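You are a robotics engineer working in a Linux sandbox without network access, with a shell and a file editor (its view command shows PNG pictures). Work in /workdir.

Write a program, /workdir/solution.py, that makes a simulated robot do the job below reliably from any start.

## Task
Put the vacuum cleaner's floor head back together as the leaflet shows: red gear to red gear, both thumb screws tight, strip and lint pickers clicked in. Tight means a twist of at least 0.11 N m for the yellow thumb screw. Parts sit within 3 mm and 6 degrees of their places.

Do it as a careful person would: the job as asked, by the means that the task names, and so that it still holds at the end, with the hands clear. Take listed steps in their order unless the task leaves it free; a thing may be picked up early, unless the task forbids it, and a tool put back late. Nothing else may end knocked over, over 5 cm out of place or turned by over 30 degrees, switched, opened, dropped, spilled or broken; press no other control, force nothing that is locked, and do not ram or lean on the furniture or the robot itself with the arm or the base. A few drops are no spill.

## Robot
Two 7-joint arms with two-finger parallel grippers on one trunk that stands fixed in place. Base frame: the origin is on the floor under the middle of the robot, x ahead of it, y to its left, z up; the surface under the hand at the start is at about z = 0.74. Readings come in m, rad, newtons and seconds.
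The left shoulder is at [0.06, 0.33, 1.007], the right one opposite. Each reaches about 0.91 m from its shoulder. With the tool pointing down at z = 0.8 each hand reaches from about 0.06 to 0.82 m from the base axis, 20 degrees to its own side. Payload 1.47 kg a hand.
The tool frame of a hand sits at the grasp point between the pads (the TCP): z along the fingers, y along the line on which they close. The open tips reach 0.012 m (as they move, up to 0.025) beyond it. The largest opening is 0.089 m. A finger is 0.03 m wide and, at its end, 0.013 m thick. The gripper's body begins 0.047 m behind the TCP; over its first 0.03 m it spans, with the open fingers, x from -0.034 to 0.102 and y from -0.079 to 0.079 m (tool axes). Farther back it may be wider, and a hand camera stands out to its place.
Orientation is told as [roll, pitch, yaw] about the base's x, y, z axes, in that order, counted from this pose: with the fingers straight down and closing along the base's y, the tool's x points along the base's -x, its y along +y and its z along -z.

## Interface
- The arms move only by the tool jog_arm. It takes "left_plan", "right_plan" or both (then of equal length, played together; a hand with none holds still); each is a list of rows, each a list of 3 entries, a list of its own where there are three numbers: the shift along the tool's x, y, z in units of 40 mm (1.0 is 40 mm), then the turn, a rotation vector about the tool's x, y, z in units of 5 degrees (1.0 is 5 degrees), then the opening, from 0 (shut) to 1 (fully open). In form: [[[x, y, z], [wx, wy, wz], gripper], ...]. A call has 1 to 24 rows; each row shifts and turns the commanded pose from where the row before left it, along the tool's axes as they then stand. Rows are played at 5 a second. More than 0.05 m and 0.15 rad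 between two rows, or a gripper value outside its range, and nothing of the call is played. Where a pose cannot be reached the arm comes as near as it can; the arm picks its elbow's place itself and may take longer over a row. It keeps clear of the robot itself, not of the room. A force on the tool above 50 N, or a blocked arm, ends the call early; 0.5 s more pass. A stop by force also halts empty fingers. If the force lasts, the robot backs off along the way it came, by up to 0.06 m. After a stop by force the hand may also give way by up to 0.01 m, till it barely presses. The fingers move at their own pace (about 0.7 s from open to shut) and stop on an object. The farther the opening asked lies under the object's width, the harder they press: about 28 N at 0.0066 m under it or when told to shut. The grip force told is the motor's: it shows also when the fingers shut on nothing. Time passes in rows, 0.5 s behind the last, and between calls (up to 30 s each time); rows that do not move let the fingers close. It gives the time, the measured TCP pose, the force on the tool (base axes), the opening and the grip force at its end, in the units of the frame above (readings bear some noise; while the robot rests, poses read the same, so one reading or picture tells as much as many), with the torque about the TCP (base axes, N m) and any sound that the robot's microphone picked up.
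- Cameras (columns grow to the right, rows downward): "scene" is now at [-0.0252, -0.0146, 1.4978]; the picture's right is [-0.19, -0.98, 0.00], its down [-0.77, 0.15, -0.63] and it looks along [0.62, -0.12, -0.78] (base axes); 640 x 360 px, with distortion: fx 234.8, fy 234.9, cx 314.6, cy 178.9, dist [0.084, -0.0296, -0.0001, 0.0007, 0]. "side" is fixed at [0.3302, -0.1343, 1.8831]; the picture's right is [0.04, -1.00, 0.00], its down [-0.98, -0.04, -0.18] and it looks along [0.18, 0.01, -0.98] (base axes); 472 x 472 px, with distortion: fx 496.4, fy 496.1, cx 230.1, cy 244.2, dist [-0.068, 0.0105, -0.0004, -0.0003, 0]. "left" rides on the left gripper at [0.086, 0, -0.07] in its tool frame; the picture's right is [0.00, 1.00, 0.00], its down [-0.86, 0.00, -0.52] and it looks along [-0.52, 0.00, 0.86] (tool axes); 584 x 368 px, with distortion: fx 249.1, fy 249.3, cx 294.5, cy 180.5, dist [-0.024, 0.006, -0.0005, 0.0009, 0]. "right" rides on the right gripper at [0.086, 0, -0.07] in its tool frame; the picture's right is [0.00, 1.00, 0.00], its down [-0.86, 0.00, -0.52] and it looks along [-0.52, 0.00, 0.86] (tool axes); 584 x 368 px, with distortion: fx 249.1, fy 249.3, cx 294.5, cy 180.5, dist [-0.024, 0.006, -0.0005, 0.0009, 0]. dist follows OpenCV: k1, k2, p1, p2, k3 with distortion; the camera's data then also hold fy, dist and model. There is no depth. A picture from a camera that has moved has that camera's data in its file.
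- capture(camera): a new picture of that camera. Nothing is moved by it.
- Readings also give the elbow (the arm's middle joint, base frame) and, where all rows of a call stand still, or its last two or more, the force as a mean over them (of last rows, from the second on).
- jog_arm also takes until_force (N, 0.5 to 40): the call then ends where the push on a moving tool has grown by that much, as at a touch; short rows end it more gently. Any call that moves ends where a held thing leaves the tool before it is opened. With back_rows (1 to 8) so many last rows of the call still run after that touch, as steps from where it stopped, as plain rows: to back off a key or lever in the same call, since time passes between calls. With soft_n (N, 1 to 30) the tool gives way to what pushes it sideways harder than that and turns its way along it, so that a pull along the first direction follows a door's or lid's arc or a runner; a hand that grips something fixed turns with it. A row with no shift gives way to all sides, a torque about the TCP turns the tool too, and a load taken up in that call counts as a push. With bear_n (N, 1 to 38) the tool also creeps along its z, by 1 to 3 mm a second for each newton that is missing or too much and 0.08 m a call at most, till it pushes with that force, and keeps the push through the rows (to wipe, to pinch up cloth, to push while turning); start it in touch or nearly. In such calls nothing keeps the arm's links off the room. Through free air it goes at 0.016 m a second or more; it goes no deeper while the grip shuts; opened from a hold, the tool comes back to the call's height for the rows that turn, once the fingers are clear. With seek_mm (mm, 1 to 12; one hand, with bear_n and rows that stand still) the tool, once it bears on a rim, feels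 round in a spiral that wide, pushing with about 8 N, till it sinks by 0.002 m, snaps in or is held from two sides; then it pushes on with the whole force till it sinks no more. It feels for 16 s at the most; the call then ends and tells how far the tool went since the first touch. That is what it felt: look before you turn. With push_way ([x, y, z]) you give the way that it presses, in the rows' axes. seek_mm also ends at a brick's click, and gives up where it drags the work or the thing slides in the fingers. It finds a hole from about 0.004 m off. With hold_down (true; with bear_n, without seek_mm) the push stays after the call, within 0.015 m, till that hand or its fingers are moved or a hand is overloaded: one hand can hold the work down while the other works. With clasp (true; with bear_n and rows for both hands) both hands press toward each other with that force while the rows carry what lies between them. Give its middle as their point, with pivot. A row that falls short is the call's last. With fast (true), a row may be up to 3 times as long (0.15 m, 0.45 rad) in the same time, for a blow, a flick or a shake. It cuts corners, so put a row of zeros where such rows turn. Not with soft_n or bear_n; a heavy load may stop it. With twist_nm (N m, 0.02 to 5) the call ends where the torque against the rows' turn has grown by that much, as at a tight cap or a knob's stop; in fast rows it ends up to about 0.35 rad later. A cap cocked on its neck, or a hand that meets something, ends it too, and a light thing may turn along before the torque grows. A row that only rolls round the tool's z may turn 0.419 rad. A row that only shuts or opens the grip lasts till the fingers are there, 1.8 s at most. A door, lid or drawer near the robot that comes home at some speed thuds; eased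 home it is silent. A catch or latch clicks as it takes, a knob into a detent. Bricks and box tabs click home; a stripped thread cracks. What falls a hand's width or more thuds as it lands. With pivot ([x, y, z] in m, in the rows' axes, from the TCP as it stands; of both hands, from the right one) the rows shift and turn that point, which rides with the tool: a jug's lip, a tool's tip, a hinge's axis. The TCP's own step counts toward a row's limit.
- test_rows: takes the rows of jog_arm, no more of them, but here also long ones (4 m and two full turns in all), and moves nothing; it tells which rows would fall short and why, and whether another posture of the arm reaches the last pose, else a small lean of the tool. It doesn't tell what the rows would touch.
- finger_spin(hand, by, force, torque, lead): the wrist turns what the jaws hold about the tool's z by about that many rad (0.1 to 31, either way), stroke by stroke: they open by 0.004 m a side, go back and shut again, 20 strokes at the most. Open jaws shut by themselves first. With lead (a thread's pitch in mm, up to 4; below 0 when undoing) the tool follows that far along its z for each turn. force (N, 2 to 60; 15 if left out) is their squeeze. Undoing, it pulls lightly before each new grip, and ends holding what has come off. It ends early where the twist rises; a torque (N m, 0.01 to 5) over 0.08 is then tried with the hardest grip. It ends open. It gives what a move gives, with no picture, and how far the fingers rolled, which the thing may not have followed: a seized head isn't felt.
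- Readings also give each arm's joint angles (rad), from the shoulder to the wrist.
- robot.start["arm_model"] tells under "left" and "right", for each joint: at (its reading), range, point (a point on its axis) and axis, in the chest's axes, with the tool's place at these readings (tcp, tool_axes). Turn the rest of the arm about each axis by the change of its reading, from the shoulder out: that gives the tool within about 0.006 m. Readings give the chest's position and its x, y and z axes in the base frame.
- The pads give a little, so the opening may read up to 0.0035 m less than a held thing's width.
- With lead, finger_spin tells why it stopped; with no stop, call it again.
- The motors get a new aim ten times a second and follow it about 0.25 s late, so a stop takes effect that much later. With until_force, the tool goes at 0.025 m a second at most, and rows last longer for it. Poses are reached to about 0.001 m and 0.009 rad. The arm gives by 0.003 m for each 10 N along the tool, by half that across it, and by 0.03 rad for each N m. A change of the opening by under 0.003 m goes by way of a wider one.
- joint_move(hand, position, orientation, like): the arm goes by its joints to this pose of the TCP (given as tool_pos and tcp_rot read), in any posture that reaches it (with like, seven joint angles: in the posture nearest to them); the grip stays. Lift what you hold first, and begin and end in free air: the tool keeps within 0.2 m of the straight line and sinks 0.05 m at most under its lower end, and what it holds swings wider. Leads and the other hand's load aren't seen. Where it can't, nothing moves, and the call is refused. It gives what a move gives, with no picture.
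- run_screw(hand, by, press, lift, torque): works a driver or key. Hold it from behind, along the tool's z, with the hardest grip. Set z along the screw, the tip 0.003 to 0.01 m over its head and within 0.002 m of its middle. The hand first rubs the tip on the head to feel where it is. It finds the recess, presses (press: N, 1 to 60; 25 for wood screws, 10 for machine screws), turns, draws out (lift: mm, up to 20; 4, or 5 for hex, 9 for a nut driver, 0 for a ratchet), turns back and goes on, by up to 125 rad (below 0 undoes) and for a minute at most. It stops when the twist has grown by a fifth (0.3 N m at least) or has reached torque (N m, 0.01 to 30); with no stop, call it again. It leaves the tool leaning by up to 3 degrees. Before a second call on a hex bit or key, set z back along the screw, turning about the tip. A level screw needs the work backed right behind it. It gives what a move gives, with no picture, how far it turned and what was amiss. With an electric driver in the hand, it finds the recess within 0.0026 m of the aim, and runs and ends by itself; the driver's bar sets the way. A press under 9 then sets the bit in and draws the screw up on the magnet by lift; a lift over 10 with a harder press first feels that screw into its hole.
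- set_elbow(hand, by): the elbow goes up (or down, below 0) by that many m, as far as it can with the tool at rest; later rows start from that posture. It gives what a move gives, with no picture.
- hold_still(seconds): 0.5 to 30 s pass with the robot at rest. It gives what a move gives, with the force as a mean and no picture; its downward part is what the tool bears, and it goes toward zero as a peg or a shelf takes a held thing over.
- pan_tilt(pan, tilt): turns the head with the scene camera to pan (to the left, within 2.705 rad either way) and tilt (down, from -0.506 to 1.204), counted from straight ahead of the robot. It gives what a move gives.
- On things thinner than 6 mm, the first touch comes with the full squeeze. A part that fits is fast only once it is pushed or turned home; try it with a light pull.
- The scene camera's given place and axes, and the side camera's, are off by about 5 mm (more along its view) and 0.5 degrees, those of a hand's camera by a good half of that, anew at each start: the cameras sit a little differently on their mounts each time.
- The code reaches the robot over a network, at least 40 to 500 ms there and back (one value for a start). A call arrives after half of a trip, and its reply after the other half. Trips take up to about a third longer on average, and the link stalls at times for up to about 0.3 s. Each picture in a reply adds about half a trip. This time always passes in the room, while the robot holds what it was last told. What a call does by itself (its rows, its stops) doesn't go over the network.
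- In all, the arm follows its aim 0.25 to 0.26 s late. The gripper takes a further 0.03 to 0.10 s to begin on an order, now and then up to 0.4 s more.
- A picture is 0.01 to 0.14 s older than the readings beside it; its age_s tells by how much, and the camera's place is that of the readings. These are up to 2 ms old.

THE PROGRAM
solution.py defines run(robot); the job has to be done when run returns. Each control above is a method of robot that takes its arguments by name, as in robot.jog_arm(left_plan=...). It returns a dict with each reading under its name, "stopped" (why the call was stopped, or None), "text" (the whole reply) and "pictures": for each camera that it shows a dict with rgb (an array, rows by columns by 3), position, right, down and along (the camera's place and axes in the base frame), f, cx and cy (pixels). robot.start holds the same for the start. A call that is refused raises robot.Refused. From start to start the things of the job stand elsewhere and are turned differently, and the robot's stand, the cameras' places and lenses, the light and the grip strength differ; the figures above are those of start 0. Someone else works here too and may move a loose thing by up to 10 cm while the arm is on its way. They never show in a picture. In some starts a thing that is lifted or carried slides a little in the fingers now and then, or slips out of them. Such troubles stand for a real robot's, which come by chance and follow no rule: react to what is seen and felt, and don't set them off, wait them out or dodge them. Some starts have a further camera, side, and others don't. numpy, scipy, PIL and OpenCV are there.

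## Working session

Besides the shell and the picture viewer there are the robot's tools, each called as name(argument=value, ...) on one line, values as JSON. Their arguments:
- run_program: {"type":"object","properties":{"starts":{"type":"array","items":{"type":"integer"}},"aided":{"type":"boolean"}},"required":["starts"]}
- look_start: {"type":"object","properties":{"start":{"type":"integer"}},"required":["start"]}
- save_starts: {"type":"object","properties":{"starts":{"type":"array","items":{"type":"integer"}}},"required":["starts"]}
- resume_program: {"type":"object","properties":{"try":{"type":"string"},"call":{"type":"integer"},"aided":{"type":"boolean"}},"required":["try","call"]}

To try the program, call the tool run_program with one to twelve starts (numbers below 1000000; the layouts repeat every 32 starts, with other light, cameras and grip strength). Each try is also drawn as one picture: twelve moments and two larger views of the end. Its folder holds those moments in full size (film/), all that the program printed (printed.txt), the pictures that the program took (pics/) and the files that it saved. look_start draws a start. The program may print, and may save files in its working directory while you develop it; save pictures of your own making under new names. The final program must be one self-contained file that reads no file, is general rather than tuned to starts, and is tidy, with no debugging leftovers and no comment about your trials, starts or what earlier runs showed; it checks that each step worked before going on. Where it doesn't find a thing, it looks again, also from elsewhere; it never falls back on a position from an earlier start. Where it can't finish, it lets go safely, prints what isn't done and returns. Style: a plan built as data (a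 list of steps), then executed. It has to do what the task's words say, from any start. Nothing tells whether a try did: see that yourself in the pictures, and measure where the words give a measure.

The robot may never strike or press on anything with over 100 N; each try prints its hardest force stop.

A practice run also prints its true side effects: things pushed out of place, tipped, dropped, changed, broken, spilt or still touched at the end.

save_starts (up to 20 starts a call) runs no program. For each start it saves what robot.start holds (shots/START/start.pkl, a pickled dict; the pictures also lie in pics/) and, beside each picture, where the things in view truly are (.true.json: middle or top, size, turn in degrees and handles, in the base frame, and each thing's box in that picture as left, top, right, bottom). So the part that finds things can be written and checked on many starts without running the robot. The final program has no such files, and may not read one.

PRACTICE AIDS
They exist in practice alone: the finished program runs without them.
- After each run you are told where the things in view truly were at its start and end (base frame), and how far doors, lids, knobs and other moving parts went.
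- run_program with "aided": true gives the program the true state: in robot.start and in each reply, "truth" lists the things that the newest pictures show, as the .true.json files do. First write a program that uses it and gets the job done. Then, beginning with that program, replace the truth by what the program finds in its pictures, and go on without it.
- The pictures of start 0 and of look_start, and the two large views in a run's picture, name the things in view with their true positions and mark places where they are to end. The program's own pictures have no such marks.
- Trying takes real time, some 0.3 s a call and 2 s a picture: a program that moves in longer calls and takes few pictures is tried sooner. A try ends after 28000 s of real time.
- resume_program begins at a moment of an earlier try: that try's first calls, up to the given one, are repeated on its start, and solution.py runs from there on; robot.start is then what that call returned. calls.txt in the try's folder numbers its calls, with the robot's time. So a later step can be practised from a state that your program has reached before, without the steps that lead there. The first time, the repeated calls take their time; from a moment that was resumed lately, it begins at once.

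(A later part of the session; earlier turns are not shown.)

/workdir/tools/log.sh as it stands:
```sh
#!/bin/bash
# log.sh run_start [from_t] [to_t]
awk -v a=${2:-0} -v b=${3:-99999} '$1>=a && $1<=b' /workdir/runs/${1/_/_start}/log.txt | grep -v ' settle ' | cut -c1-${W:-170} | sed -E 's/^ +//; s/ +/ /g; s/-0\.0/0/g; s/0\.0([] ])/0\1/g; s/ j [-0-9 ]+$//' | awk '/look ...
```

```bash
cd /workdir; tools/log.sh 025_32 | grep -E "Step|TAKE|TUMBLE|DRAG|DROPPED|not |cannot" | sed -n '/Step 6/,/Step 7/p' | head -24 | cut -c1-150; echo -----;  tools/log.sh 025_37 | grep -E "Step|TAKE|TUMBLE|DRAG|DROPPED|not |cannot|slipped" | cut -c1-150; cat runs/025_start37/printed.txt
```

```text
632.2 ===== Step 6: thumb screws in and tight
632.2 TAKE thumb screw left cost 0 lean 0 w 22 [598.3 238.5 740][0 0 0]
683.7 TAKE thumb screw left cost 6.1 lean 20 w 22 [764.8 102.8 740][0 0 0]
690.5 PRINT the thumb screw is not where it was
738.5 TAKE thumb screw left cost 15.7 lean 50 w 22 [773.0 16.6 751.2][-60.3 -74.6 -60.3]
800.6 TAKE thumb screw right cost 0 lean 0 w 22 [651.6 -188.5 740][0 0 -39.4]
1276.3 ===== Step 7: strip clicked into its channel
-----
0 ===== Step 1: find the parts
110.5 ===== Step 2: bearing blocks into their sockets
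110.5 TAKE bearing block right cost 1.4 lean 0 w 24 [463.1 198.9 740][0 0 165.7]
216.0 TAKE bearing block left cost 3.7 lean 10 w 24 [770.9 163.7 740][0 0 155.7]
281.9 ===== Step 3: roller into the blocks, red gear to red gear
281.9 TAKE brush roller right cost 2.0 lean 10 w 30 [761.4 -131.1 770][0 0 -96.2]
366.4 ===== Step 4: wheels into their forks
366.4 TAKE wheel left cost 0.7 lean 0 w 14 [639.4 157.6 768.0][0 0 -94.9]
406.4 DROPPED wheel [539.0 -102.4 855.5][151.5 9.9 2.5]
1652.6 TAKE wheel left cost 0.7 lean 0 w 14 [633.2 88.3 768.0][0 0 -94.9]
1753.4 TAKE wheel left cost 18.7 lean 41 w 40 [665.5 -213.0 753.2][-56.8 48.7 86.3]
1821.6 TAKE wheel right cost 1.7 lean 10 w 14 [633.5 87.8 768.0][0 0 -95.3]
1894.2 ===== Step 5: sole plate onto the housing
1894.2 TAKE sole plate right cost 0.5 lean 0 w 12 [615.2 -496.9 740][0 0 -150.1]
1935.6 DROPPED sole plate [501.6 -137.8 809.3][117.3 136.1 -0.7]
1935.6 PRINT the part slipped out of the fingers
2040.3 ===== Step 6: thumb screws in and tight
2040.3 TAKE thumb screw left cost 0.1 lean 0 w 22 [585.6 254.3 740][0 0 0]
2072.7 DROPPED thumb screw [572.7 178.2 824.4][-44.0 174.5 0.3]
2117.1 TAKE thumb screw left cost 0 lean 0 w 22 [582.6 233.3 739.6][0 0 -81.4]
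2170.4 TAKE thumb screw right cost 6.1 lean 20 w 22 [540.3 261.6 740][0 0 0]
2654.5 ===== Step 7: strip clicked into its channel
2654.5 TAKE rubber strip right cost 0.2 lean 0 w 4 [710.7 -125.5 745.0][0 0 -96.2]
2729.4 ===== Step 8: lint pickers clicked into their pockets
2729.4 TAKE lint picker left cost 0.1 lean 0 w 12 [705.5 178.9 740][0 0 77.8]
2797.9 TAKE lint picker right cost 0.2 lean 0 w 12 [475.5 134.9 740][0 0 49.9]
406   the left hand was held up on its way: stopped in row 24 (left hand): the held thing left the tool; the commanded pose is now the measured one
1936   the part slipped out of the fingers
2073   the left hand was held up on its way: stopped in row 8 (left hand): the held thing left the tool; the commanded pose is now the measured one
2865 The floor head is together.
```

```bash
cd /workdir; tools/log.sh 025_37 400 1660 | cut -c1-140 | awk 'NR<=30 || /admit|PRINT|housing/ || NR%12==0' | head -60; cat src/h_bench.py
```

```text
406.4 PRINT the left hand was held up on its way: stopped in row 24 (left hand): the held thing left the tool; the commanded pose is now the
406.4 DROPPED wheel [539.0 -102.4 855.5][151.5 9.9 2.5]
#32r 418.6 housing [-0.2 -0.2 0][0 0 0.1] 0.73
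#33r 423.4 confirm wheel holder [-0.6 0.3 0][0 0 0] 0.70 (wide 0.70)
#34r #35r #36r 443.5 inspect wheel [529.5 -274.0 777.0][0 0 0]
443.5 doubt wheel [532.4 -289.8 760.3][-1.0 5.0 23.2] 0.16
#37r #38r #39r 483.9 inspect wheel [667.8 -177.4 752.0][0 0 120]
483.9 doubt wheel [663.1 -196.8 753.5][-66.8 61.8 76.1] 0.33
483.9 doubt wheel [663.1 -196.8 753.5][-66.8 61.8 76.1] 0.33
#40r #41r #42r #43r 527.3 inspect wheel [666.6 -201.4 752.0][0 0 120]
527.3 doubt wheel [664.0 -208.2 753.3][-58.3 48.9 86.8] 0.29
527.3 doubt wheel [664.0 -208.2 753.3][-58.3 48.9 86.8] 0.29
#44l 552.6 confirm wheel holder [-0.2 -0.1 0][0 0 0.1] 0.69 (wide 0.69)
#45l #46l #47l 574.5 inspect wheel [528.5 -37.3 767.0][0 0 100]
574.5 doubt wheel [494.3 -48.4 752.1][-15.0 -17.3 -80.7] 0.14
#48l #49l #50l 612.4 inspect wheel [623.0 87.8 790][0 0 100]
612.4 doubt wheel [494.3 -48.4 752.1][-15.0 -17.3 -80.7] 0.14
#51l #52l #53l 653.6 inspect wheel [609.5 -41.5 752.0][0 0 0]
653.6 doubt wheel [494.3 -48.4 752.1][-15.0 -17.3 -80.7] 0.14
653.6 doubt wheel [494.3 -48.4 752.1][-15.0 -17.3 -80.7] 0.14
#54r #55r #56r #57r 697.8 inspect wheel [597.3 -163.0 783.0][0 0 100]
697.8 doubt wheel [590.3 -165.2 762.6][-13.2 -15.6 -80] 0.10
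697.8 doubt wheel [590.3 -165.2 762.6][-13.2 -15.6 -80] 0.10
#58r #59r #60r #61r 737.8 inspect wheel [439.7 -102.3 790][0 0 0]
737.8 doubt wheel [447.6 -70.4 754.2][-36.9 52.6 63.1] 0.14
#62r #63r #64r 775.3 inspect wheel [449.0 -151.4 790][0 0 0]
775.3 doubt wheel [455.9 -147.9 774.4][-0.3 6.0 6.0] 0.15
775.3 doubt wheel [455.9 -147.9 774.4][-0.3 6.0 6.0] 0.15
#65l 800.5 confirm wheel holder [0.5 0.3 0][0 0 -0.2] 0.69 (wide 0.69)
#66r #67r #68r 831.1 inspect wheel [844.3 -132.0 758.0][0 0 20]
#73r #74r #75r #76r 919.8 inspect wheel [531.1 -294.0 777.0][0 0 0]
#91r #92r #93r 1114.7 inspect wheel [469.3 -307.7 784.0][0 0 80]
1276.5 doubt wheel [637.7 163.0 768.0][0 0 -94.9] nest 0.11
1492.2 doubt wheel [481.1 -532.1 771.6][-4.1 16.4 27.5] 0.14
1652.6 admit wheel [665.5 -213.0 753.2][-56.8 48.7 86.3] 0.77


# ------------------------------------------------------------------ the bench and what lies on it

TABLE = 0.74
LADEN, UNLADEN = (13.0, 25.0), (38.0, 85.0)   # mm to a row, and least height over the table
HEADROOM = 12.0                                # mm over the things
PARKING = {'left': tool_pose((0.28, 0.52, 1.0), 70), 'right': tool_pose((0.32, -0.50, 1.0), -70)}
PARKED_JOINTS = (-35, -40, 0, 140, 0, 80, -125)
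OVERVIEWS = {     # x and y looked at, distance, slant
    'right': [(0.56, -0.50, 0.38, 12), (0.84, -0.17, 0.47, 45), (0.50, -0.12, 0.38, 12)],
    'left': [(0.52, 0.28, 0.30, 15), (0.72, 0.10, 0.30, 25), (0.40, 0.06, 0.30, 10)]}
MOUNT_VIEWS = [(40, 45), (130, 10), (260, 25), (80, 30), (310, 40), (180, 5)]   # yaw from the arm's line, slant
CLOSE_VIEWS = [(30, 30), (130, 22), (280, 28), (80, 35), (330, 35), (190, 10)]
FAR_VIEWS = [[(35, 15), (340, 25)], [(115, 20), (270, 20)]]
HUNTING_GROUND = [np.array([x, y, TABLE]) for x in (0.34, 0.54, 0.74) for y in (-0.64, -0.40, -0.16, 0.08, 0.32)]


class Thing:
    """A thing on the bench; one that sits in a place made for it goes wherever its base goes."""

    def __init__(self, kind, where, base=None):
        self.kind, self.base = kind, base
        self.pose = where
        self.felt, self.sounds = False, ''   # whether a finger has tried its seat, and what it has sounded like

    @property
    def pose(self):
        return self.base.pose @ self.local if self.base else self.local

    @pose.setter
    def pose(self, where):
        self.local = inverse(self.base.pose) @ where if self.base else where

    @property
    def centre(self):
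        return apply(self.pose, self.kind.shape.centre)

    @property
    def body(self):
        return self.kind.shape, self.pose


class Load:
    """A part in a hand; held is its pose in the tool frame, seen the same as the camera renders it."""

    def __init__(self, kind, width, held, origin):
        self.kind, self.width, self.origin = kind, width, origin
        self.held, self.seen, self.marks = held, held, None

    def _fit(self, view, reach, swing):
        found = fit([view], self.kind.shape, view.tool @ self.seen, (reach, 0.4, reach, 0.4, swing, 0.4),
                    frame=view.tool @ shift(z=20))
        return Fit(inverse(view.tool) @ found.pose, found.score)

    def _support(self, view, seen):
        """How many of the edges in memory show where this pose puts them, from 0 to 1."""
        points, normals, offsets = self.marks
        pixels = view.project(apply(view.tool @ seen, points)) + offsets[:, None] * normals
        misses, strength = view.nearest_steps(pixels, normals, 1.8)
        return np.mean((strength > 0.04) * np.exp(-(misses / 0.6) ** 2))

    def memorise(self, view):
        """Learns how the part looks as it is held."""
        self.seen = self._fit(view, 2, 2).pose
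        points, pixels, normals = view.edges(self.kind.shape, view.tool @ self.seen)
        offsets, strength = view.nearest_steps(pixels, normals, 1.8)
        strong = strength >= min(0.08, np.median(strength))
        self.marks = points[strong], normals[strong], offsets[strong]
        note('memorise', delta(self.seen, self.held))  #dev

    def follow(self, view):
        """Takes in how far the part has slid in the fingers."""
        now, score = self._fit(view, 5, 9)
        gain = self._support(view, now) - self._support(view, self.seen)
        note('follow', delta(now, self.seen), 'score %.2f gain %.2f of %.2f' % (score, gain, self._support(view, now)))  #dev
        if score > LIKELY and gain > 0.08:
            self.held, self.seen = now @ inverse(self.seen) @ self.held, now
            self.memorise(view)


class Bench:
    """Knows where things are, looks for them, and moves the hands among them."""

    def __init__(self, robot):
        self.arms = [Arm(robot, 'right'), Arm(robot, 'left')]
        self.table = TABLE
        self.things, self.tight, self.overview = [], [], []
        self.span = (-np.inf, np.inf)   # how far the table surely reaches to the right and to the left
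        self.vouched = False            # whether the housing was found again since the last part went in
        self.last_seen = {}             # where things of a missing kind were
        self.missed = []                # Things that a close look or a grasp did not bear out
        self.dragged = []               # where parts were drawn from, and which way

    def all(self, kind):
        return [thing for thing in self.things if thing.kind is kind]

    def missing(self, kind):
        return kind.count - len(self.all(kind))

    def bodies(self, *left_out):
        return [thing.body for thing in self.things if thing not in left_out]

    @property
    def housing(self):
        return self.all(HOUSING)[0]

    def forget(self, thing):
        """Counts a thing as missing, with all that sits on it."""
        for one in [one for one in self.things if thing in (one, one.base)]:
            self.things.remove(one)
            self.last_seen[one.kind.name] = one.centre

    # -- moving

    def clearing(self, aim, carried, least):
        """The lowest height of a tool pose at which the carried shapes pass over the table and its things."""
        points = np.vstack([apply(aim @ held, shape.points[::3]) for shape, held in carried])
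        below = np.full(len(points), self.table + least * MM)
        for shape, where in self.bodies(*self.all(LEAFLET)):
            back = inverse(where)
            over = crosses(apply(back, points * (1, 1, 0)), apply(back, where[:3, 3] + 100 * UP),
                           shape.centre, (shape.high - shape.low) / 2 + 15 * MM)
            below[over] = np.maximum(below[over], apply(where, shape.points[::5])[:, 2].max() + HEADROOM * MM)
        return aim[2, 3] + (below - points[:, 2]).max()

    def _way(self, arm, goal, carried, spin, back):
        """Aims that lead to over the goal, no farther out than x = back, and those that descend to it."""
        step, least = LADEN if arm.load else UNLADEN
        first, second = (moved(T, (min(back - T[0, 3], 0), 0, 0)) for T in (arm.aim, goal))
        aims = ([arm.aim] + arm.line(arm.aim, first, step) + arm.line(first, second, step, spin)
                + arm.line(second, goal, step))
        heights = np.array([max(self.clearing(arm.drawn_in(T), carried, least), min(arm.aim[2, 3], goal[2, 3]))
                            for T in aims])
        heights[[0, -1]] = np.maximum(heights[[0, -1]], (arm.aim[2, 3], goal[2, 3]))
        rows = np.arange(len(aims))
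        heights = (heights - 0.7 * step * MM * np.maximum(abs(rows - rows[:, None]) - 1, 0)).max(axis=1)
        aims = [arm.drawn_in(moved(T, UP * (height - T[2, 3]))) for T, height in zip(aims, heights)]
        return arm.line(arm.aim, aims[0], step) + aims[1:], arm.line(aims[-1], goal, 0.7 * step)

    def _route(self, arm, goal, opening, beyond):
        """Aims that lead over the things and past the leaflet to the goal, from where beyond is in reach."""
        carried = arm.carried(opening)
        leaflets = [leaflet.body for leaflet in self.all(LEAFLET)]
        backs = [np.inf] + [where[0, 3] - room for _, where in leaflets for room in (0.13, 0.24)]
        for _, spin in arm.wrist_spins(goal):
            ways = functools.lru_cache(lambda back: self._way(arm, goal, carried, spin, back))
            for margin, back in itertools.product((12, 2), backs):
                across, descent = ways(back)
                if not any(touches(shape, T @ held, leaflets, margin) for T in across for shape, held in carried):
                    if arm.can_follow(across + descent + arm.line(goal, beyond) + [beyond]):
                        return across, descent
                    break
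        arm.shunned.append(beyond)
        raise Trouble(f'the {arm.side} hand finds no way')

    def go(self, arm, goal, opening=None, beyond=None):
        """Brings a hand to the goal, while the other one waits aside."""
        for other in self.arms:
            if other is not arm:
                self.park(other)
        if arm.wound and not arm.load:
            self.park(arm)
        self.travel(arm, goal, opening, beyond)
        arm.raise_elbow()

    def park(self, arm):
        parking = PARKING[arm.side]
        if not agree(arm.aim, parking, 30, 10):
            try:
                self.travel(arm, parking)
            except Trouble:
                arm.move(arm.drawn_in(moved(arm.aim, UP * max(parking[2, 3] - arm.aim[2, 3], 0))), 20, until_force=15)
        if arm.wound:
            arm.shunned = []
        if abs(arm.joints[2]) > 20 or not agree(arm.aim, parking, 30, 10):
            arm.swing(parking, PARKED_JOINTS)
        if not agree(arm.aim, parking, 150, 180):
            raise Trouble(f'the {arm.side} hand does not get out of the way')

    def travel(self, arm, goal, opening=None, beyond=None):
        goal = arm.drawn_in(goal)
        over, descent = self._route(arm, goal, opening or 0, goal if beyond is None else beyond)
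        stopped = arm.play(over + descent if opening is None else over)
        if opening is not None and not stopped:
            arm.asked = opening
            stopped = arm.play(descent + [goal])
        if stopped or not agree(arm.pose, goal, 10, 4):
            raise Trouble(f'the {arm.side} hand was held up on its way: {stopped}')

    def glance(self, arm, target, distance, facing, slant):
        """A view of the target; facing is the camera's yaw from the line that leads there from the shoulder."""
        bearing = np.degrees(np.arctan2(*(target - arm.shoulder)[1::-1]))
        yaw = bearing + facing * (1 if arm.side == 'left' else -1)
        goal = arm.drawn_in(viewpoint(target, distance, yaw, slant))
        goal[2, 3] = max(goal[2, 3], self.clearing(goal, arm.carried(FULL_OPENING), 55))
        self.go(arm, goal, FULL_OPENING)
        return arm.look()

    def glances(self, target, distance, sides):
        """Views of the target from those of the sides (facing and slant) that the nearer hand gets to."""
        arm = min(self.arms, key=lambda one: np.linalg.norm(target - one.shoulder)
                  + np.linalg.norm(target - one.aim[:3, 3]) / 5)
        for facing, slant in sides:
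            try:
                yield self.glance(arm, target, distance, facing, slant)
            except Trouble:
                continue

    # -- looking

    def look_over(self, arm):
        views = []
        for x, y, distance, slant in OVERVIEWS[arm.side]:
            self.go(arm, viewpoint(np.array([x, y, self.table]), distance, 0, slant), FULL_OPENING)
            views.append(arm.look())
        arm.lens.learn_wood(views, self.table)
        self.overview += views

    def calibrate(self, arm):
        """Learns how a hand's camera is mounted, and where the housing is, from three sides."""
        views = []
        for facing, slant in MOUNT_VIEWS:
            try:
                views.append(self.glance(arm, self.housing.pose[:3, 3] + 25 * MM * UP, 0.2, facing, slant))
            except Trouble:
                continue
            if len(views) >= 3:
                where, score = fit_mount(views[-3:], HOUSING.shape, self.housing.pose, (10, 10, 0, 0, 0, 3))
                note('mount', arm.side, show(arm.lens.mount), 'H', show(where), '%.2f' % score)  #dev
                if score > 0.55:
                    self.housing.pose = where
                    return
        arm.lens.mount = np.eye(4)
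        self.forget(self.housing)
        raise Trouble('the housing does not show as expected')

    def spot(self, kind, views, area):
        """Adds those missing things of a kind that the views show upright. Returns whether all are known."""
        self._admit(self._in_nests(kind, views), LIKELY)
        if self.missing(kind) and kind is LEAFLET:
            where, score = search_leaflet(views, self.table, self.bodies())
            self._admit([(score, Thing(kind, where))], LIKELY)
        elif self.missing(kind):
            fits = search(views, kind, self.table, area, self.bodies(), self.missing(kind))
            self._admit([(score, Thing(kind, where)) for where, score in fits], SURE)
        return not self.missing(kind)

    def _in_nests(self, kind, views):
        """Scores and Things for a kind's nests."""
        base_kind, nests = NESTS.get(kind.name, (None, []))
        spread, found = (5 if is_small(kind) else 8, 3, 0, 0, 0, 2), []
        for base, nest in itertools.product(self.all(base_kind), nests):
            where, score = recognise(views, kind, base.pose @ nest, spread, self.bodies(), base.pose @ nest)
            found.append((score * LIKELY / NESTED if kind is WHEEL else score, Thing(kind, where, base)))
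        return found

    def _trust(self, score, thing):
        """A score, lowered for grasps that missed this pose, raised for a stand that shows where it did before."""
        kind = thing.kind
        misses = sum(other.kind is kind and same_pose(kind, thing.pose, other.pose, 8, 20) for other in self.missed)
        again = kind.name not in PARTS and np.linalg.norm(thing.centre - self.last_seen.get(kind.name, 0)) < 5 * MM
        return score * 0.8 ** misses * (1.4 if again else 1.0)

    def _admit(self, candidates, least):
        """Adds the best of the candidates (scores and Things) as far as they are missing."""
        for score, thing in sorted(((self._trust(*one), one[1]) for one in candidates), key=lambda one: -one[0]):
            kind = thing.kind
            apart = all(np.linalg.norm(other.centre - thing.centre) > 11 * MM for other in self.all(kind))
            if self.missing(kind) and apart:
                note('admit' if score > least else 'doubt', kind.name, show(thing.pose), 'nest' * bool(thing.base), '%.2f' % score)  #dev
                if score <= least:
                    if score > 0.25:
                        self.last_seen.setdefault(kind.name, thing.centre)
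                    return
                self.things.append(thing)

    def _inspect(self, kind, lead):
        """Scores and Things for a part near a lead, seen closely from three sides."""
        views = list(itertools.islice(self.glances(lead[:3, 3], 0.16 if is_small(kind) else 0.28, CLOSE_VIEWS), 3))
        if len(views) < 2:
            return []
        note('inspect', kind.name, show(lead))  #dev
        nested = [(1.15 * score, thing) for score, thing in self._in_nests(kind, views)]
        fits = sorted(identify(views, kind, lead, self.table, self.bodies()), key=lambda found: -found.score)
        return nested + [(score, Thing(kind, where)) for where, score in fits]

    def _follow_leads(self, kind, view, area, near, followed):
        """Inspects what looks like a part in a view, unless it is among the places followed up before."""
        ranked = sorted(enumerate(leads(view, kind, self.table, area, self.things)),
                        key=lambda pair: pair[0] + np.linalg.norm(pair[1][:3, 3] - near) / 0.07)
        candidates = []
        for lead in [lead for _, lead in ranked if lead[0, 3] > self.housing.pose[0, 3] - 0.14][:3]:
            if self.missing(kind) and all(gap(lead, other)[0] > 20 for other in followed):
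                followed.append(lead)
                candidates += self._inspect(kind, lead)
                self._admit(candidates, BEYOND_DOUBT)
        self._admit(candidates, LIKELY + 0.04)

    def _comb(self, kind, view, area, near, followed, upright):
        """Searches one view for a kind; a stand goes before and with the parts that sit on it."""
        if kind.name in NESTS:
            for base in self.all(NESTS[kind.name][0]):
                if view.clear(apply(base.pose, base.kind.shape.points), self.bodies(base)).mean() > 0.5:
                    self.confirm(base, view)
            self.hunt(NESTS[kind.name][0])
        if kind.name in PARTS and not upright:
            self._follow_leads(kind, view, area, near, followed)
        elif self.spot(kind, [view], area):
            for name in (name for name, (base_kind, _) in NESTS.items() if base_kind is kind):
                self._admit(self._in_nests(PARTS[name], [view]), SURE)

    def hunt(self, kind, untouched=False):
        """Looks from ever more places, and from two sides, till all things of a kind are known.

        Parts that are still untouched are first looked for as standing upright.
        """
        near = self.last_seen.get(kind.name, WORK_AREA[0]) * (1, 1, 0) + self.table * UP
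        targets = [near] + sorted(HUNTING_GROUND, key=lambda target: np.linalg.norm(target - near))
        distance = 0.27 if is_small(kind) or kind is HOLDER else 0.38
        for sides, upright in zip([[(0, 45)]] * 2 if kind is LEAFLET else FAR_VIEWS, (untouched, False)):
            followed = []
            for target in targets:
                if not self.missing(kind):
                    return
                for view in itertools.islice(self.glances(target, distance, sides), 1):
                    self._comb(kind, view, (target, (0.8 * distance, 0.8 * distance)), near, followed, upright)
        if self.missing(kind):
            raise Stuck(f'no {kind.name} is to be found')

    def _refine(self, thing, view, least, hiding):
        """Whether the view shows a thing about where it is thought to be; if so, its pose is corrected."""
        reach = 16 if thing.kind is WHEEL and not thing.base else 9   # a loose wheel rarely keeps still
        swing, others = 10 if is_small(thing.kind) else 3, self.bodies(thing) + hiding
        near, wide = (recognise([view], thing.kind, thing.pose, spread, others, tint=1.0 if thing.base else 0.5)
                      for spread in ((1.5, 1.5, 0, 0, 0, swing / 2), (reach, reach, 0, 0, 0, swing)))
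        where, score = wide if wide.score > near.score + 0.08 else near
        note('confirm', thing.kind.name, delta(where, thing.pose, 1), '%.2f' % score, '(wide %.2f)' % wide.score)  #dev
        if score > (least if agree(where, thing.pose, 4, 8) else SURE):
            thing.pose = where
            return True
        return False

    def confirm(self, thing, view, hiding=()):
        """Refines a loose thing's pose, or forgets the thing if the view doesn't show it there."""
        base_stands = thing.base is not None and self._refine(thing.base, view, LIKELY, list(hiding))
        if self._refine(thing, view, NESTED if base_stands else LIKELY, list(hiding)):
            return True
        self.missed.append(Thing(thing.kind, thing.pose))
        self.forget(thing if base_stands or thing.base is None else thing.base)
        return False

    @property
    def outermost(self):
        """The housing, or the plate once that covers it."""
        return next((plate for plate in self.all(PLATE) if plate.base), self.housing)

    def _shift_housing(self, where):
        self.housing.pose = where @ inverse(self.outermost.pose) @ self.housing.pose

    def sight_housing(self, view, spread, hiding=()):
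        """Whether the view bears the housing out within the spread (mm); if so, its pose is corrected."""
        top = self.outermost
        where, score = fit([view], top.kind.shape, top.pose, (spread, spread, 0, 0, 0, spread / 3),
                           self.bodies(top) + list(hiding))
        note('housing', delta(where, top.pose, 1), '%.2f' % score)  #dev
        if score <= (LIKELY if agree(where, top.pose, 2.5, 1) else SURE):
            return False
        self._shift_housing(where)
        return True

    def find_housing(self):
        """Whether an empty hand's camera finds the housing again, where it was or nearby."""
        top = self.outermost
        for view in self.glances(top.pose[:3, 3], 0.3, CLOSE_VIEWS[:3]):
            if self.sight_housing(view, 9):
                return True
            for where, score in search([view], top.kind, top.pose[2, 3], (top.pose[:3, 3], (0.17, 0.17)), []):
                note('housing sought', delta(where, top.pose, 1), '%.2f' % score)  #dev
                if score > SURE:
                    self._shift_housing(where)
                    return True
        return False

    def check_housing(self, arm):
        """Looks where the housing is after an empty hand has touched it."""
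        if not self.sight_housing(arm.look(), 6):
            self.find_housing()

    def on_table(self, shape, where):
        """Whether a shape keeps behind the housing's front and between the outermost things of the survey."""
        x, y, _ = apply(where, shape.points[::10]).T
        return x.min() > self.housing.pose[0, 3] - 0.07 and self.span[0] < y.min() and y.max() < self.span[1]

    def free_spots(self, near):
        """Level poses on bare wood, no nearer to the table's edge than the housing; the nearest to a point first."""
        middle = self.housing.pose[:3, 3] + (0.1, 0, 0)
        grid = level_grid((middle, (0.11, 0.48)), self.table, 0.03).reshape(-1, 3)
        share, seen = shares_at(self.overview, 'wood', grid[:, None] + patch((-40, 0, 40), (-40, 0, 40), [0]))
        grid = grid[(share * seen).mean(axis=1) > 0.5]
        return [pose(point) for point in grid[np.argsort(np.linalg.norm(grid - near, axis=1))]]
```

```bash
cd /workdir; cat tools/fake.py; cat tools/t_plan.py; cat exp/e12.py; cat exp/dev.py | head -90
```

```text
exec(open('/workdir/tools/base.py').read())
exec(compile(open('/workdir/src/z_run.py').read(),'z','exec'))
import time
class Rb: pass
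VERB=0
SEATINGS=[BLOCKS_IN,ROLLER_IN,WHEELS_IN,PLATE_ON,SCREWS_IN,STRIP_IN,PICKERS_IN]
def fake_bench(s,things=None):
    rb=Rb(); rb.start=pickle.load(open(f'/workdir/shots/{s%32}/start.pkl','rb')); b=Bench(rb)
    for a in b.arms: a.aim=PARKING[a.side]
    if things is None:
        T=survey_views(s)[1] if s<12 else truth_poses(_lay.things(s))
        if 'leaflet' not in T and s!=16: T['leaflet']=[pose((T['roller'][0][0,3]+(.06 if s!=27 else .015),T['roller'][0][1,3]-.05,.74))@turn(z=-90)]
        KK=dict(housing=HOUSING,leaflet=LEAFLET,plate=PLATE,stand=STAND,holder=HOLDER,roller=ROLLER,strip=STRIP,wheel=WHEEL,screw=SCREW,picker=PICKER,block=BLOCK)
        things=[Thing(KK[n],t@KK[n].rests[0]) for n in T for t in T[n]]
    b.things=things
    y=np.concatenate([apply(w,sh.points)[:,1] for sh,w in b.bodies()]); b.span=y.min()-.03,y.max()+.03
    def free_spots(near):
        grid=level_grid((b.housing.pose[:3,3]+(.1,0,0),(0.11,0.48)),b.table,0.03).reshape(-1,3)
        return [pose(p) for p in grid[np.argsort(np.linalg.norm(grid-near,axis=1))]]
    b.free_spots=free_spots
    return b
def decide(b,part,seats,sg):
    """what advance would do"""
    targets=[Thing(sg.kind,b.housing.pose@x) for x in seats]
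    p,target,move=next_move(b,[part],targets,sg.let_go) if len(targets)==1 else min((next_move(b,[part],[t],sg.let_go) for t in targets),key=lambda r:r[2].cost if r[2] else 99)
    det=stopover(b,part,target,sg.let_go) if move is None or move.cost>DIRECT else None
    if det: return 'stop',det
    if move: return 'go',move
    if part.kind is STRIP and tilt_of(STRIP,part.pose)>45:
        o=b.bodies(part)
        if any(hold_to_take(part,g.width,reachable(a,STRIP.alike,part.pose,g.tool),b.table,o) for g in BY_THE_EDGES for a in b.arms): return 'hand',None
    else:
        det=tumble(b,part)
        if det: return 'tumble',det
    for pt,tr in strokes(b,part):
        f=best_finger(b.arms,pose(pt)@turn(z=yaw_of(b.housing.pose)),tr,b.table,b.bodies(part))
        if f:
            if VERB: print('drag',np.round(np.array(pt)*1e3),np.round(tr*1e3),f[0].side,round(lean_of(f[1])))
            return 'drag',tr
    return 'NONE',None
def solve(b,part,seats,sg,n=7):
    out=[]
    for _ in range(n):
        what,x=decide(b,part,seats,sg); out.append(what+(f'{x.arm.side[0]}{x.cost:.0f}' if isinstance(x,Move) else ''))
        if what in('go','hand','NONE'): break
        if what=='drag': b.dragged.append((part.centre,x)); part.pose=moved(part.pose,x*(.5 if part.kind is ROLLER else 1))
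        else:
            W=x.place.pose; t=tilt_of(part.kind,W)
            if what=='tumble' and t>1:
                ax=W[:3,np.abs(W[2,:3]).argmax()]; ax=ax*np.sign(ax[2]); c=apply(W,part.kind.shape.centre); v=np.cross(ax,UP); v=v/(np.linalg.norm(v)+1e-9)*np.arccos(min(ax[2],1))
                W=pose(c,v)@pose(-c)@W; W=moved(W,UP*(b.table-part.kind.shape.lowest(W)))
            part.base=None; part.pose=W
    return out
exec(open('/workdir/tools/fake.py').read())
for s in map(int,sys.argv[1:]):
    b=fake_bench(s); out=[]; t0=time.time()
    for sg in SEATINGS:
        parts=b.all(sg.kind); seats=list(sg.seats)
        if len(parts)<len(seats): out.append(sg.kind.name+'?'); continue
        while parts:
            tg={Thing(sg.kind,b.housing.pose@x):x for x in seats}
            p,t,m=next_move(b,parts,list(tg),sg.let_go)
            out.append(sg.kind.name.split()[-1][:2]+':'+'>'.join(solve(b,p,[tg[t]],sg)).replace('go',''))
            p.pose=t.pose; parts.remove(p); seats=[x for x in seats if x is not tg[t]]
    print(s,' '.join(out),'%.0fs'%(time.time()-t0),flush=True)
CAP[0]=1500
_RNG=[None]; _DROPS={}; DROP=[()]
_play=Arm.play
def _drop_play(self,aims,**o):
    if _RNG[0] is None: _RNG[0]=np.random.default_rng(int(self.robot.start['left_tool_pos'][0]*1e5))
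    rng=_RNG[0]; L=self.load
    if L and L.kind in DROP[0] and len(aims)>10 and not o and _DROPS.get(L.kind.name,0)<L.kind.count and not getattr(L,'rolled',0):
        L.rolled=1; _DROPS[L.kind.name]=_DROPS.get(L.kind.name,0)+1
        k=int(rng.integers(max(2,len(aims)//4),len(aims)-2))
        r=_play(self,aims[:k])
        if r: return r
        rows=self._rows(aims[k:k+3])
        for row in rows[1:]: row[2]=(L.width+7)/89
        self.call('jog_arm',**{self.side+'_plan':rows}); self.resync()
        note('LETGO',L.kind.name,show(self.pose@L.held))
        self.asked=L.width+7
        _play(self,[raised(self.aim,15)]); self.grip(0)
        return 'let go in practice'
    return _play(self,aims,**o)
Arm.play=_drop_play
def turn_home(b,s,t): pass
MODES=__MODES__
def run(robot):
    bench=Bench(robot); dev_start(bench)
    if not carry_out(bench,survey,[]): return
    c=apply(bench.housing.pose,np.array([0,.028,0]))[:2]*1e3
    steps,drops=MODES[min(MODES,key=lambda k:np.linalg.norm(c-k))]
    DROP[0]=[PLAN[i][2][0].kind for i in drops]
    for i in steps:
        title,action,figures=PLAN[i]
        note('=====',title)
        if not carry_out(bench,action,figures):
            print('Not done:',title); break
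    else: print('all done')
    for arm in bench.arms: attempt(bench.park,arm)

import pickle,sys,builtins
CAP=[3200]
_LOG=open('log.txt','w'); _T=[0.0]; _LOOKS=[]; _LAST=[None]; _R=[None]
def note(*a): _LOG.write('%6.1f '%_T[0]+' '.join(map(str,a))+'\n'); _LOG.flush()
def print(*a):
    if a[0].startswith("Step"): return note("=====",*a)
    note("PRINT",*a); builtins.print("%.0f"%_T[0],*a)
def _f(v): return '['+' '.join('%.1f'%x for x in v)+']'
def show(T): return _f(T[:3,3]*1e3)+_f(np.degrees(turn_of(T)))
def delta(A,B,world=0):
    if world: return _f((A[:3,3]-B[:3,3])*1e3)+_f(np.degrees(turn_of(A@inverse(B))))
    return show(shift(z=-20)@A@inverse(B)@shift(z=20))
def st(a,tag='',g=None):
    r=a.reply
    note('  ',tag,delta(a.pose,g,1) if g is not None else show(a.pose),'F',_f(a.force),'w %.1f'%a.opening,[l[:150] for l in r['text'].split('\n') if l and not l.startswith(('t:','left','right','chest','head pan','stopped in row'))] or '', 'STOP' if r['stopped'] else '')
class Spy:
    def __init__(s,r): s.__dict__['r']=r
    def __getattr__(s,k):
        f=getattr(s.r,k)
        if k in('start','Refused'): return f
        def g(**a):
            if _T[0]>CAP[0]: CAP[0]=1e9; raise Stuck('dev time cap')
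            r=f(**a); _T[0]=r.get('t',_T[0]) or _T[0]
            if k=='capture': _LAST[0]=r
            if k=='test_rows' and 'would fall short' in r['text']: note('test_rows',r['text'][:260].replace('\n',' | '))
            for l in r['text'].split('\n'):
                if l.startswith('heard'): note('   ',l)
            return r
        return g
_init=Arm.__init__
def _dev_init(self,robot,*a,**k): _init(self,Spy(robot),*a,**k)
Arm.__init__=_dev_init
_look=Arm.look
def _dev_look(self):
    v=_look(self); d={k:x for k,x in _LAST[0]['pictures'][self.side].items() if k!='rgb'}
    b=_R[0]
    d.update(tcp=self.pose,joints=self.reading('joint angles'),side=self.side,opening=self.opening+(3 if self.load else 0),t=_T[0],mount=self.lens.mount,wood=self.lens.wood,things=[(t.kind.name,t.pose,t.base and t.base.kind.name) for t in b.things],load=self.load and (self.load.kind.name,self.load.held,self.load.seen),truth=_LAST[0].get('truth'))
    note('look #%d'%len(_LOOKS),self.side,'j',' '.join('%.0f'%x for x in np.degrees(self.reading('joint angles')))); _LOOKS.append(d); pickle.dump(_LOOKS,open('looks.pkl','wb'))
    return v
Arm.look=_dev_look
def dev_start(b): _R[0]=b
def check_truth(b): pass
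def dev_end(b): note('END',[(t.kind.name,show(t.pose)) for t in b.things if t.kind is HOUSING])
```

```bash
cd /workdir; cat src/d_arm.py; cat src/f_finf.py
```

```text
# ------------------------------------------------------------------ moving an arm

class Trouble(Exception):
    """A step went otherwise than planned."""


class Stuck(Exception):
    """There is no use in trying again."""


def attempt(action, *arguments):
    """Whether the action went through without trouble."""
    try:
        action(*arguments)
        return True
    except Trouble as trouble:
        print(f'  {trouble}')
        return False


WRIST_BEHIND, WRIST_ASIDE, ARM_LENGTH = 0.247, 0.076, 0.640
GIVE = np.array([0.15, 0.15, 0.3]) * MM   # how far the arm yields to a newton, along the tool's axes


def tool_pose(position, yaw=0.0, pitch=0.0, roll=0.0):
    """A tool pose; with no pitch and roll the fingers point down."""
    return pose(position) @ turn(z=yaw) @ turn(x=roll, y=pitch) @ TOOL_DOWN


def yaw_and_lean(T):
    """Splits a tool's orientation into its yaw and a lean about a level axis (degrees)."""
    x, y, z, w = Rotation.from_matrix((T @ TOOL_DOWN)[:3, :3]).as_quat()
    yaw = wrap(np.degrees(2 * np.arctan2(z, w)))
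    return yaw, np.degrees(turn_of(turn(z=-yaw) @ T @ TOOL_DOWN))[:2]


def backed(T, millimetres):
    """The tool pose drawn back along its fingers."""
    return T @ shift(z=-millimetres)


class Arm:
    """One arm with its gripper and camera."""

    def __init__(self, robot, side):
        self.robot, self.side = robot, side
        self.reply = robot.start
        self.shoulder = (np.array(robot.start['chest position']) + np.array(robot.start['chest axes']).T
                         @ robot.start['arm_model'][side]['point'][0])
        self.aim, self.doubt = self.pose, 1.0
        self.lens = Lens()
        self.asked = min(self.opening, FULL_OPENING)
        self.load = None
        self.heard = ''
        self.shunned = []   # poses that proved out of reach or obstructed

    # -- readings

    def reading(self, name):
        return self.reply[f'{self.side}_{name}']

    @property
    def pose(self):
        return (pose(self.reading('tool_pos'), Rotation.from_euler('xyz', self.reading('tcp_rot')).as_rotvec())
                @ TOOL_DOWN)

    @property
    def opening(self):
        return self.reading('grip_width') / MM

    @property
    def joints(self):
        return np.degrees(self.reading('joint angles'))

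    @property
    def wound(self):
        """Whether the upper arm has turned so far that its joints limit the reach."""
        return abs(self.joints[2]) > 60

    @property
    def force(self):
        return np.array(self.reply.get(f'{self.side}_mean force', self.reading('force')))

    def carried(self, opening=0.0):
        """The hand, opened at least so far, and its load, each with its pose in the tool frame."""
        hand = hand_shape(round(max(self.opening, opening))), np.eye(4)
        return [hand] + ([(self.load.kind.shape, self.load.held)] if self.load else [])

    def hiding(self):
        """The load, if there is one, as a thing that hides others."""
        return [(self.load.kind.shape, self.pose @ self.load.held)] if self.load else []

    def call(self, name, **arguments):
        self.reply = getattr(self.robot, name)(**arguments)
        self.heard += ' '.join(line for line in self.reply['text'].splitlines() if line.startswith('heard'))
        return self.reply

    def resync(self):
        """After a call that ended by itself, the aim is known only from the readings."""
        here = self.pose
        self.aim, self.doubt = here @ pose(-GIVE * (self.force @ here[:3, :3])), 1.0

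    def look(self):
        """A picture from the hand's camera at rest."""
        self.play([self.aim] * 2)
        picture = self.robot.capture(camera=self.side)['pictures'][self.side]
        return View(picture, self.lens, self.pose, self.opening + (3 if self.load else 0))

    # -- reach

    def overreach(self, T):
        """By how much (m) the wrist would be too far from the shoulder."""
        flange = T[:3, 3] - WRIST_BEHIND * T[:3, 2] - self.shoulder
        axial = flange @ T[:3, 2]
        return np.hypot(axial, np.linalg.norm(flange - axial * T[:3, 2]) - WRIST_ASIDE) - ARM_LENGTH

    def drawn_in(self, T):
        """The pose, drawn level toward the shoulder as far as the reach demands."""
        inward = (self.shoulder - T[:3, 3]) * (1, 1, 0)
        for _ in range(4):
            T = moved(T, inward / np.linalg.norm(inward) * max(self.overreach(T), 0))
        return T

    def wrist_spins(self, goal):
        """The two changes of yaw that lead to the goal, each with its bother, the lesser first."""
        change = wrap(yaw_and_lean(goal)[0] - yaw_and_lean(self.aim)[0])
        here, there = (np.degrees(np.arctan2(*(T[:3, 3] - self.shoulder)[1::-1])) for T in (self.aim, goal))
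        model = self.robot.start['arm_model'][self.side]
        sense = np.sign(np.dot(model['axis'][6], model['tool_axes'][2]))
        low, high = np.degrees(model['range'][6])
        joint = self.joints[6] - (low + high) / 2

        def bother(spin):
            spare = (high - low) / 2 - abs(joint - sense * (spin - there + here))
            return abs(spin) + 15 * max(25 - spare, 0)

        return sorted((bother(spin), spin) for spin in (change, change - np.copysign(360, change)))

    # -- rows

    @staticmethod
    def line(start, goal, step=40.0, spin=None):
        """Poses along the straight way, about step (mm) apart; spin is the change of yaw."""
        (yaw, lean), (last_yaw, last_lean) = yaw_and_lean(start), yaw_and_lean(goal)
        spin = wrap(last_yaw - yaw) if spin is None else spin
        count = int(np.ceil(max(gap(start, goal)[0] / step,
                                np.hypot(spin, np.linalg.norm(last_lean - lean)) / 8.0) - 1e-6))
        return [tool_pose(start[:3, 3] + t * (goal[:3, 3] - start[:3, 3]), yaw + t * spin,
                          *(lean + t * (last_lean - lean))[::-1]) for t in np.arange(1, count + 1) / count]

    def _rows(self, aims):
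        steps = [inverse(a) @ b for a, b in zip([self.aim] + aims, aims)]
        return [[(s[:3, 3] / 0.04).tolist(), (np.degrees(turn_of(s)) / 5).tolist(), self.asked / FULL_OPENING]
                for s in steps]

    def play(self, aims, **options):
        """Plays the aims as rows. Returns why it was stopped, or None."""
        aims = [T for a, b in zip([self.aim] + aims, aims) for T in self.line(a, b, 48.0)[:-1] + [b]]
        for first in range(0, len(aims), 24):
            chunk = aims[first:first + 24]
            moving = gap(self.aim, chunk[-1])[0] > 1.0
            reply = self.call('jog_arm', **{f'{self.side}_plan': self._rows(chunk)}, **options)
            self.aim = chunk[-1]
            distance, angle = gap(self.aim, self.pose)
            if reply['stopped'] or 'bear_n' in options or 'soft_n' in options or distance > 8 or angle > 2:
                self.resync()
            elif moving:
                self._learn_aim(distance)
            if reply['stopped']:
                return reply['stopped']
        return None

    def _learn_aim(self, distance):
        if (distance < 2.5 or self.doubt > 0.3) and np.linalg.norm(self.force) < 2.5:
            gain = self.doubt / (self.doubt + 0.5)
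            error = inverse(self.aim) @ self.pose
            self.aim = self.aim @ pose(gain * error[:3, 3], gain * turn_of(error))
            self.doubt = self.doubt * (1 - gain) + 0.01

    def move(self, goal, step=40.0, **options):
        """Goes straight to the goal. Returns why it was stopped, or None."""
        return self.play(self.line(self.aim, goal, step), **options)

    def can_follow(self, aims):
        aims = aims[::-1][::(len(aims) - 1) // 24 + 1][::-1]
        try:
            return 'would fall short' not in self.robot.test_rows(**{f'{self.side}_plan': self._rows(aims)})['text']
        except self.robot.Refused:
            return False

    def raise_elbow(self):
        """Left to itself, the upper arm would wind up till a joint is at its end."""
        if abs(self.joints[2]) > 20:
            self.call('set_elbow', hand=self.side, by=0.3)
            self.resync()

    def swing(self, goal, joints):
        """Goes, if it can, by the joints to a goal in free air, in the posture nearest to these angles (degrees)."""
        try:
            self.call('joint_move', hand=self.side, position=goal[:3, 3].tolist(), like=np.radians(joints).tolist(),
                      orientation=Rotation.from_matrix((goal @ TOOL_DOWN)[:3, :3]).as_euler('xyz').tolist())
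        except self.robot.Refused:
            note('NO SWING', _f(self.joints))  #dev
            return
        self.resync()

    def settle(self, goal, within=0.3, tries=3):
        """Corrects the tool's place until its reading is level with the goal within so many mm."""
        self.move(goal, 10.0)
        for _ in range(tries):
            error = goal[:3, 3] - self.pose[:3, 3]
            if np.linalg.norm(error[:2]) < within * MM and abs(error[2]) < 2 * within * MM + 0.3 * MM:
                break
            self.play([moved(self.aim, 0.7 * error)])
            note('      settle', _f(error * 1e3), _f((goal[:3, 3] - self.pose[:3, 3]) * 1e3))  #dev

    def bear(self, force, seconds=1.0, **options):
        """Pushes straight down with this force (N)."""
        self.play([self.aim] * round(5 * seconds), bear_n=force, push_way=(-self.aim[2, :3]).tolist(), **options)

    def ease(self):
        """Pushes only lightly, so that nothing is pulled out again."""
        excess = max(1 - 3.0 / max(np.linalg.norm(self.force), 1e-6), 0)
        self.move(moved(self.aim, excess * (self.pose[:3, 3] - self.aim[:3, 3])))

    def grip(self, opening):
        """Sets the fingers to this opening (mm) and waits for them."""
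        self.asked = float(np.clip(opening, 0, FULL_OPENING))
        self.play([self.aim])
        return self.opening


def viewpoint(target, distance, yaw=0.0, slant=31.2):
    """The tool pose whose camera looks at the target from this far, slanting from the vertical."""
    camera = tool_pose((0, 0, 0), yaw, 31.2 - slant) @ CAMERA
    camera[:3, 3] = target - distance * camera[:3, 2]
    return camera @ inverse(CAMERA)


# ------------------------------------------------------------------ finding a part in any pose

DIRECTIONS = 8
ROLLS = {ROLLER.name: [0], STRIP.name: (0, 45, 90, 135), PLATE.name: (0, 7, -7, 14, -14)}   # of the long parts
SQUARE = [pose(turn=vector) for vector in Rotation.create_group('O').as_rotvec()]


def tilt_of(kind, where):
    """How far (degrees) a part is from upright."""
    return np.degrees(np.arccos(np.clip(max(where[2, :3] @ alike[:3, 2] for alike in kind.alike), -1, 1)))


def same_pose(kind, A, B, millimetres, degrees):
    return any(agree(A @ alike, B, millimetres, degrees) for alike in kind.alike)


@functools.lru_cache(maxsize=None)
def all_turns(name):
    """Orientations that cover all in which a small part may lie, each differing visibly from the others."""
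    kind = PARTS[name]
    corners = np.array(list(itertools.product(*zip(kind.shape.low, kind.shape.high))))[:4] - kind.shape.centre
    turns = np.vstack([[(turn(z=yaw) @ square)[:3, :3] for yaw in range(0, 90, 2) for square in SQUARE],
                       Rotation.random(40000, random_state=0).as_matrix()])
    tree, left = cKDTree((turns @ corners.T).reshape(len(turns), -1)), np.ones(len(turns), bool)
    alikes = np.array([alike[:3, :3] @ corners.T for alike in kind.alike])
    chosen = []
    for i, one in enumerate(turns):
        if left[i]:
            chosen.append(pose(turn=Rotation.from_matrix(one).as_rotvec()))
            for near in tree.query_ball_point((one @ alikes).reshape(len(alikes), -1), 8 * MM):
                left[near] = False
    return chosen


def turns_near(kind, yaw):
    """Orientations in which a long part may lie with about this yaw, either way round."""
    return [turn(z=yaw + more + about) @ turn(y=pitch) @ turn(x=roll)
            for more in range(-6, 7, 2) for about in ([0] if kind is STRIP else (0, 180))
            for pitch in range(-18, 19, 3) for roll in ROLLS[kind.name]]


def edge_maps(view, border):
    """For each direction a padded image that is 1 on edges across it, and falls off beside them."""
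    across, down = (cv2.Sobel(view.levels, -1, k, 1 - k) * np.float32((1, 1.5, 1.5)) / 8 for k in (1, 0))
    slopes = np.array([np.linalg.norm(across * np.cos(angle) + down * np.sin(angle), axis=2)
                       for angle in np.arange(DIRECTIONS) * np.pi / DIRECTIONS]) / view.levels[..., 0]
    strength = np.clip((slopes - 0.015) / 0.06, 0, 1) * (slopes / (slopes.max(axis=0) + 1e-6)) ** 4
    falloff = -(np.mgrid[-3:4, -3:4] ** 2).sum(axis=0) / 18
    maps = grey_dilation(strength, structure=falloff[None]).astype(np.float32)
    return np.pad(maps, ((0, 0), (border, border), (border, border)))


def likely_poses(views, kind, turns, centre, reach, table):
    """For each turn the place within reach (m) of a centre whose edges and colour suit the views; the best first."""
    grid = np.mgrid[-1:1:21j, -1:1:21j, -1:1:21j].reshape(3, -1).T * reach + centre
    grid = grid[grid[:, 2] > table]
    tinted = np.mean([view.read(cv2.GaussianBlur(view.share(kind.paint[0][0]), (0, 0), 5), view.project(grid))
                      for view in views], axis=0)
    prepared = []
    for view in views:
        shifts = np.clip(np.round(view.project(grid) - view.project(centre)).astype(int), -100, 100)
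        prepared.append((view, edge_maps(view, 100), shifts.min(axis=0), shifts - shifts.min(axis=0)))
    found = []
    for turned in turns:
        where, merit = pose(centre) @ turned @ pose(-kind.shape.centre), 0
        for view, maps, first, shifts in prepared:
            _, pixels, normals = view.edges(kind.shape, where)
            directions = np.round(np.arctan2(*normals.T[::-1]) / np.pi * DIRECTIONS).astype(int) % DIRECTIONS
            width, height = shifts.max(axis=0) + 1
            some = list(zip(np.round(pixels).astype(int) + first + 100, directions))[::len(pixels) // 60 + 1]
            image = np.zeros((height, width), np.float32)
            for (x, y), k in some:
                image += maps[k, y:y + height, x:x + width]
            merit = merit + image[shifts[:, 1], shifts[:, 0]] / max(len(some), 20)
        above_table = kind.shape.lowest(where) - centre[2] + grid[:, 2] > table - 4 * MM
        merit = merit * (0.6 + 0.4 * np.minimum(tinted / 0.5, 1)) * above_table
        found.append(Fit(moved(where, grid[merit.argmax()] - centre), merit.max() / len(views)))
    return sorted(found, key=lambda f: -f.score)


def fit_freely(views, kind, guess, others):
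    """Refines all six numbers of a pose."""
    frame = pose(apply(guess, kind.shape.centre))
    inner = inverse(frame) @ guess
    x, score = solve_edges(lambda n: [(view, kind.shape, frame @ nudge(n) @ inner, others) for view in views],
                           (6, 6, 6, 15, 15, 15), (5, 5, 4, 3) + FINE)
    return Fit(frame @ nudge(x) @ inner, score)


def plausibility(kind, where, table, others):
    """About 1 if a part can lie so; less if it floats or sinks into something, more if it is upright."""
    bearers = [body for body in others if body[0] is not LEAFLET.shape]

    def meets(lift, margin):
        there = raised(where, lift)
        return kind.shape.lowest(there) < table or touches(kind.shape, there, bearers, margin)

    upright = tilt_of(kind, where) < 8
    may_be_in_hole = upright and kind is SCREW
    sunk = 0 if may_be_in_hole else sum(meets(lift, -1.0) for lift in (0.8, 1.6, 2.6, 4.0))
    floating = sum(not meets(-depth, 0.5) for depth in (2.5, 10.0))
    return 0.85 ** sunk * 0.7 ** floating * (1.12 if upright else 1.0)


def tidied(kind, where, table):
    """The pose with a round part's y axis level, and set square on the table if it nearly is."""
    if kind in (ROLLER, WHEEL):
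        where = where @ turn(x=np.degrees(np.arctan2(-where[2, 1], where[2, 2])))
    elif kind is SCREW:
        where = where @ turn(z=np.degrees(np.arctan2(where[2, 1], where[2, 0])))
    if abs(kind.shape.lowest(where) - table) > 2 * MM:
        return where
    axis = where[:3, np.abs(where[2, :3]).argmax()]
    if abs(axis[2]) > np.cos(np.radians(5 if is_small(kind) else 1)):
        centre = apply(where, kind.shape.centre)
        where = pose(centre, np.cross(axis, UP) * np.sign(axis[2])) @ pose(-centre) @ where
    return moved(where, UP * (table - kind.shape.lowest(where)))


def identify(views, kind, lead, table, others):
    """Fits of a part that lies in any pose near the lead, as views from several sides show it."""
    turns = all_turns(kind.name) if is_small(kind) else turns_near(kind, yaw_of(lead))
    rough = likely_poses(views, kind, turns, np.maximum(lead[:3, 3], (-9, -9, table + 20 * MM)), 25 * MM, table)
    turns = [pose(turn=turn_of(where)) for where, _ in rough[:len(rough) // 2]]
    found = []
    for guess, _ in likely_poses(views, kind, turns, apply(rough[0].pose, kind.shape.centre), 12 * MM, table)[:14]:
        where, score = fit_freely(views, kind, guess, others)
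        tinted = 0.5 + 0.5 * paint_share(views, kind, where, others)
        found.append(Fit(tidied(kind, where, table), score * tinted * plausibility(kind, where, table, others)))
    return found


def leads(view, kind, table, area, things):
    """Rough poses of the middles of whatever shows in a part's colour and size, the likeliest first."""
    alike = [thing.body for thing in things if thing.kind.paint[0][0] in (kind.paint[0][0], 'ink')]
    eye = view.camera[:3, 3]
    for guesses in patches([view], kind, UPRIGHT, table, area, alike, 6):
        seen = apply(guesses[0], np.array([*kind.shape.centre[:2], next(paint(kind, UPRIGHT))[1][:, 2].mean()]))
        heights = np.arange(table + 50 * MM, table, -MM)
        ray = eye + (seen - eye) * ((heights - eye[2]) / (seen[2] - eye[2]))[:, None]
        met = heights < table + 3 * MM
        for thing in things:
            met |= thing.kind.shape.holds(apply(inverse(thing.pose), ray))
        yield pose(ray[max(met.argmax() - 10, 0)]) @ turn(z=yaw_of(guesses[0]))
```

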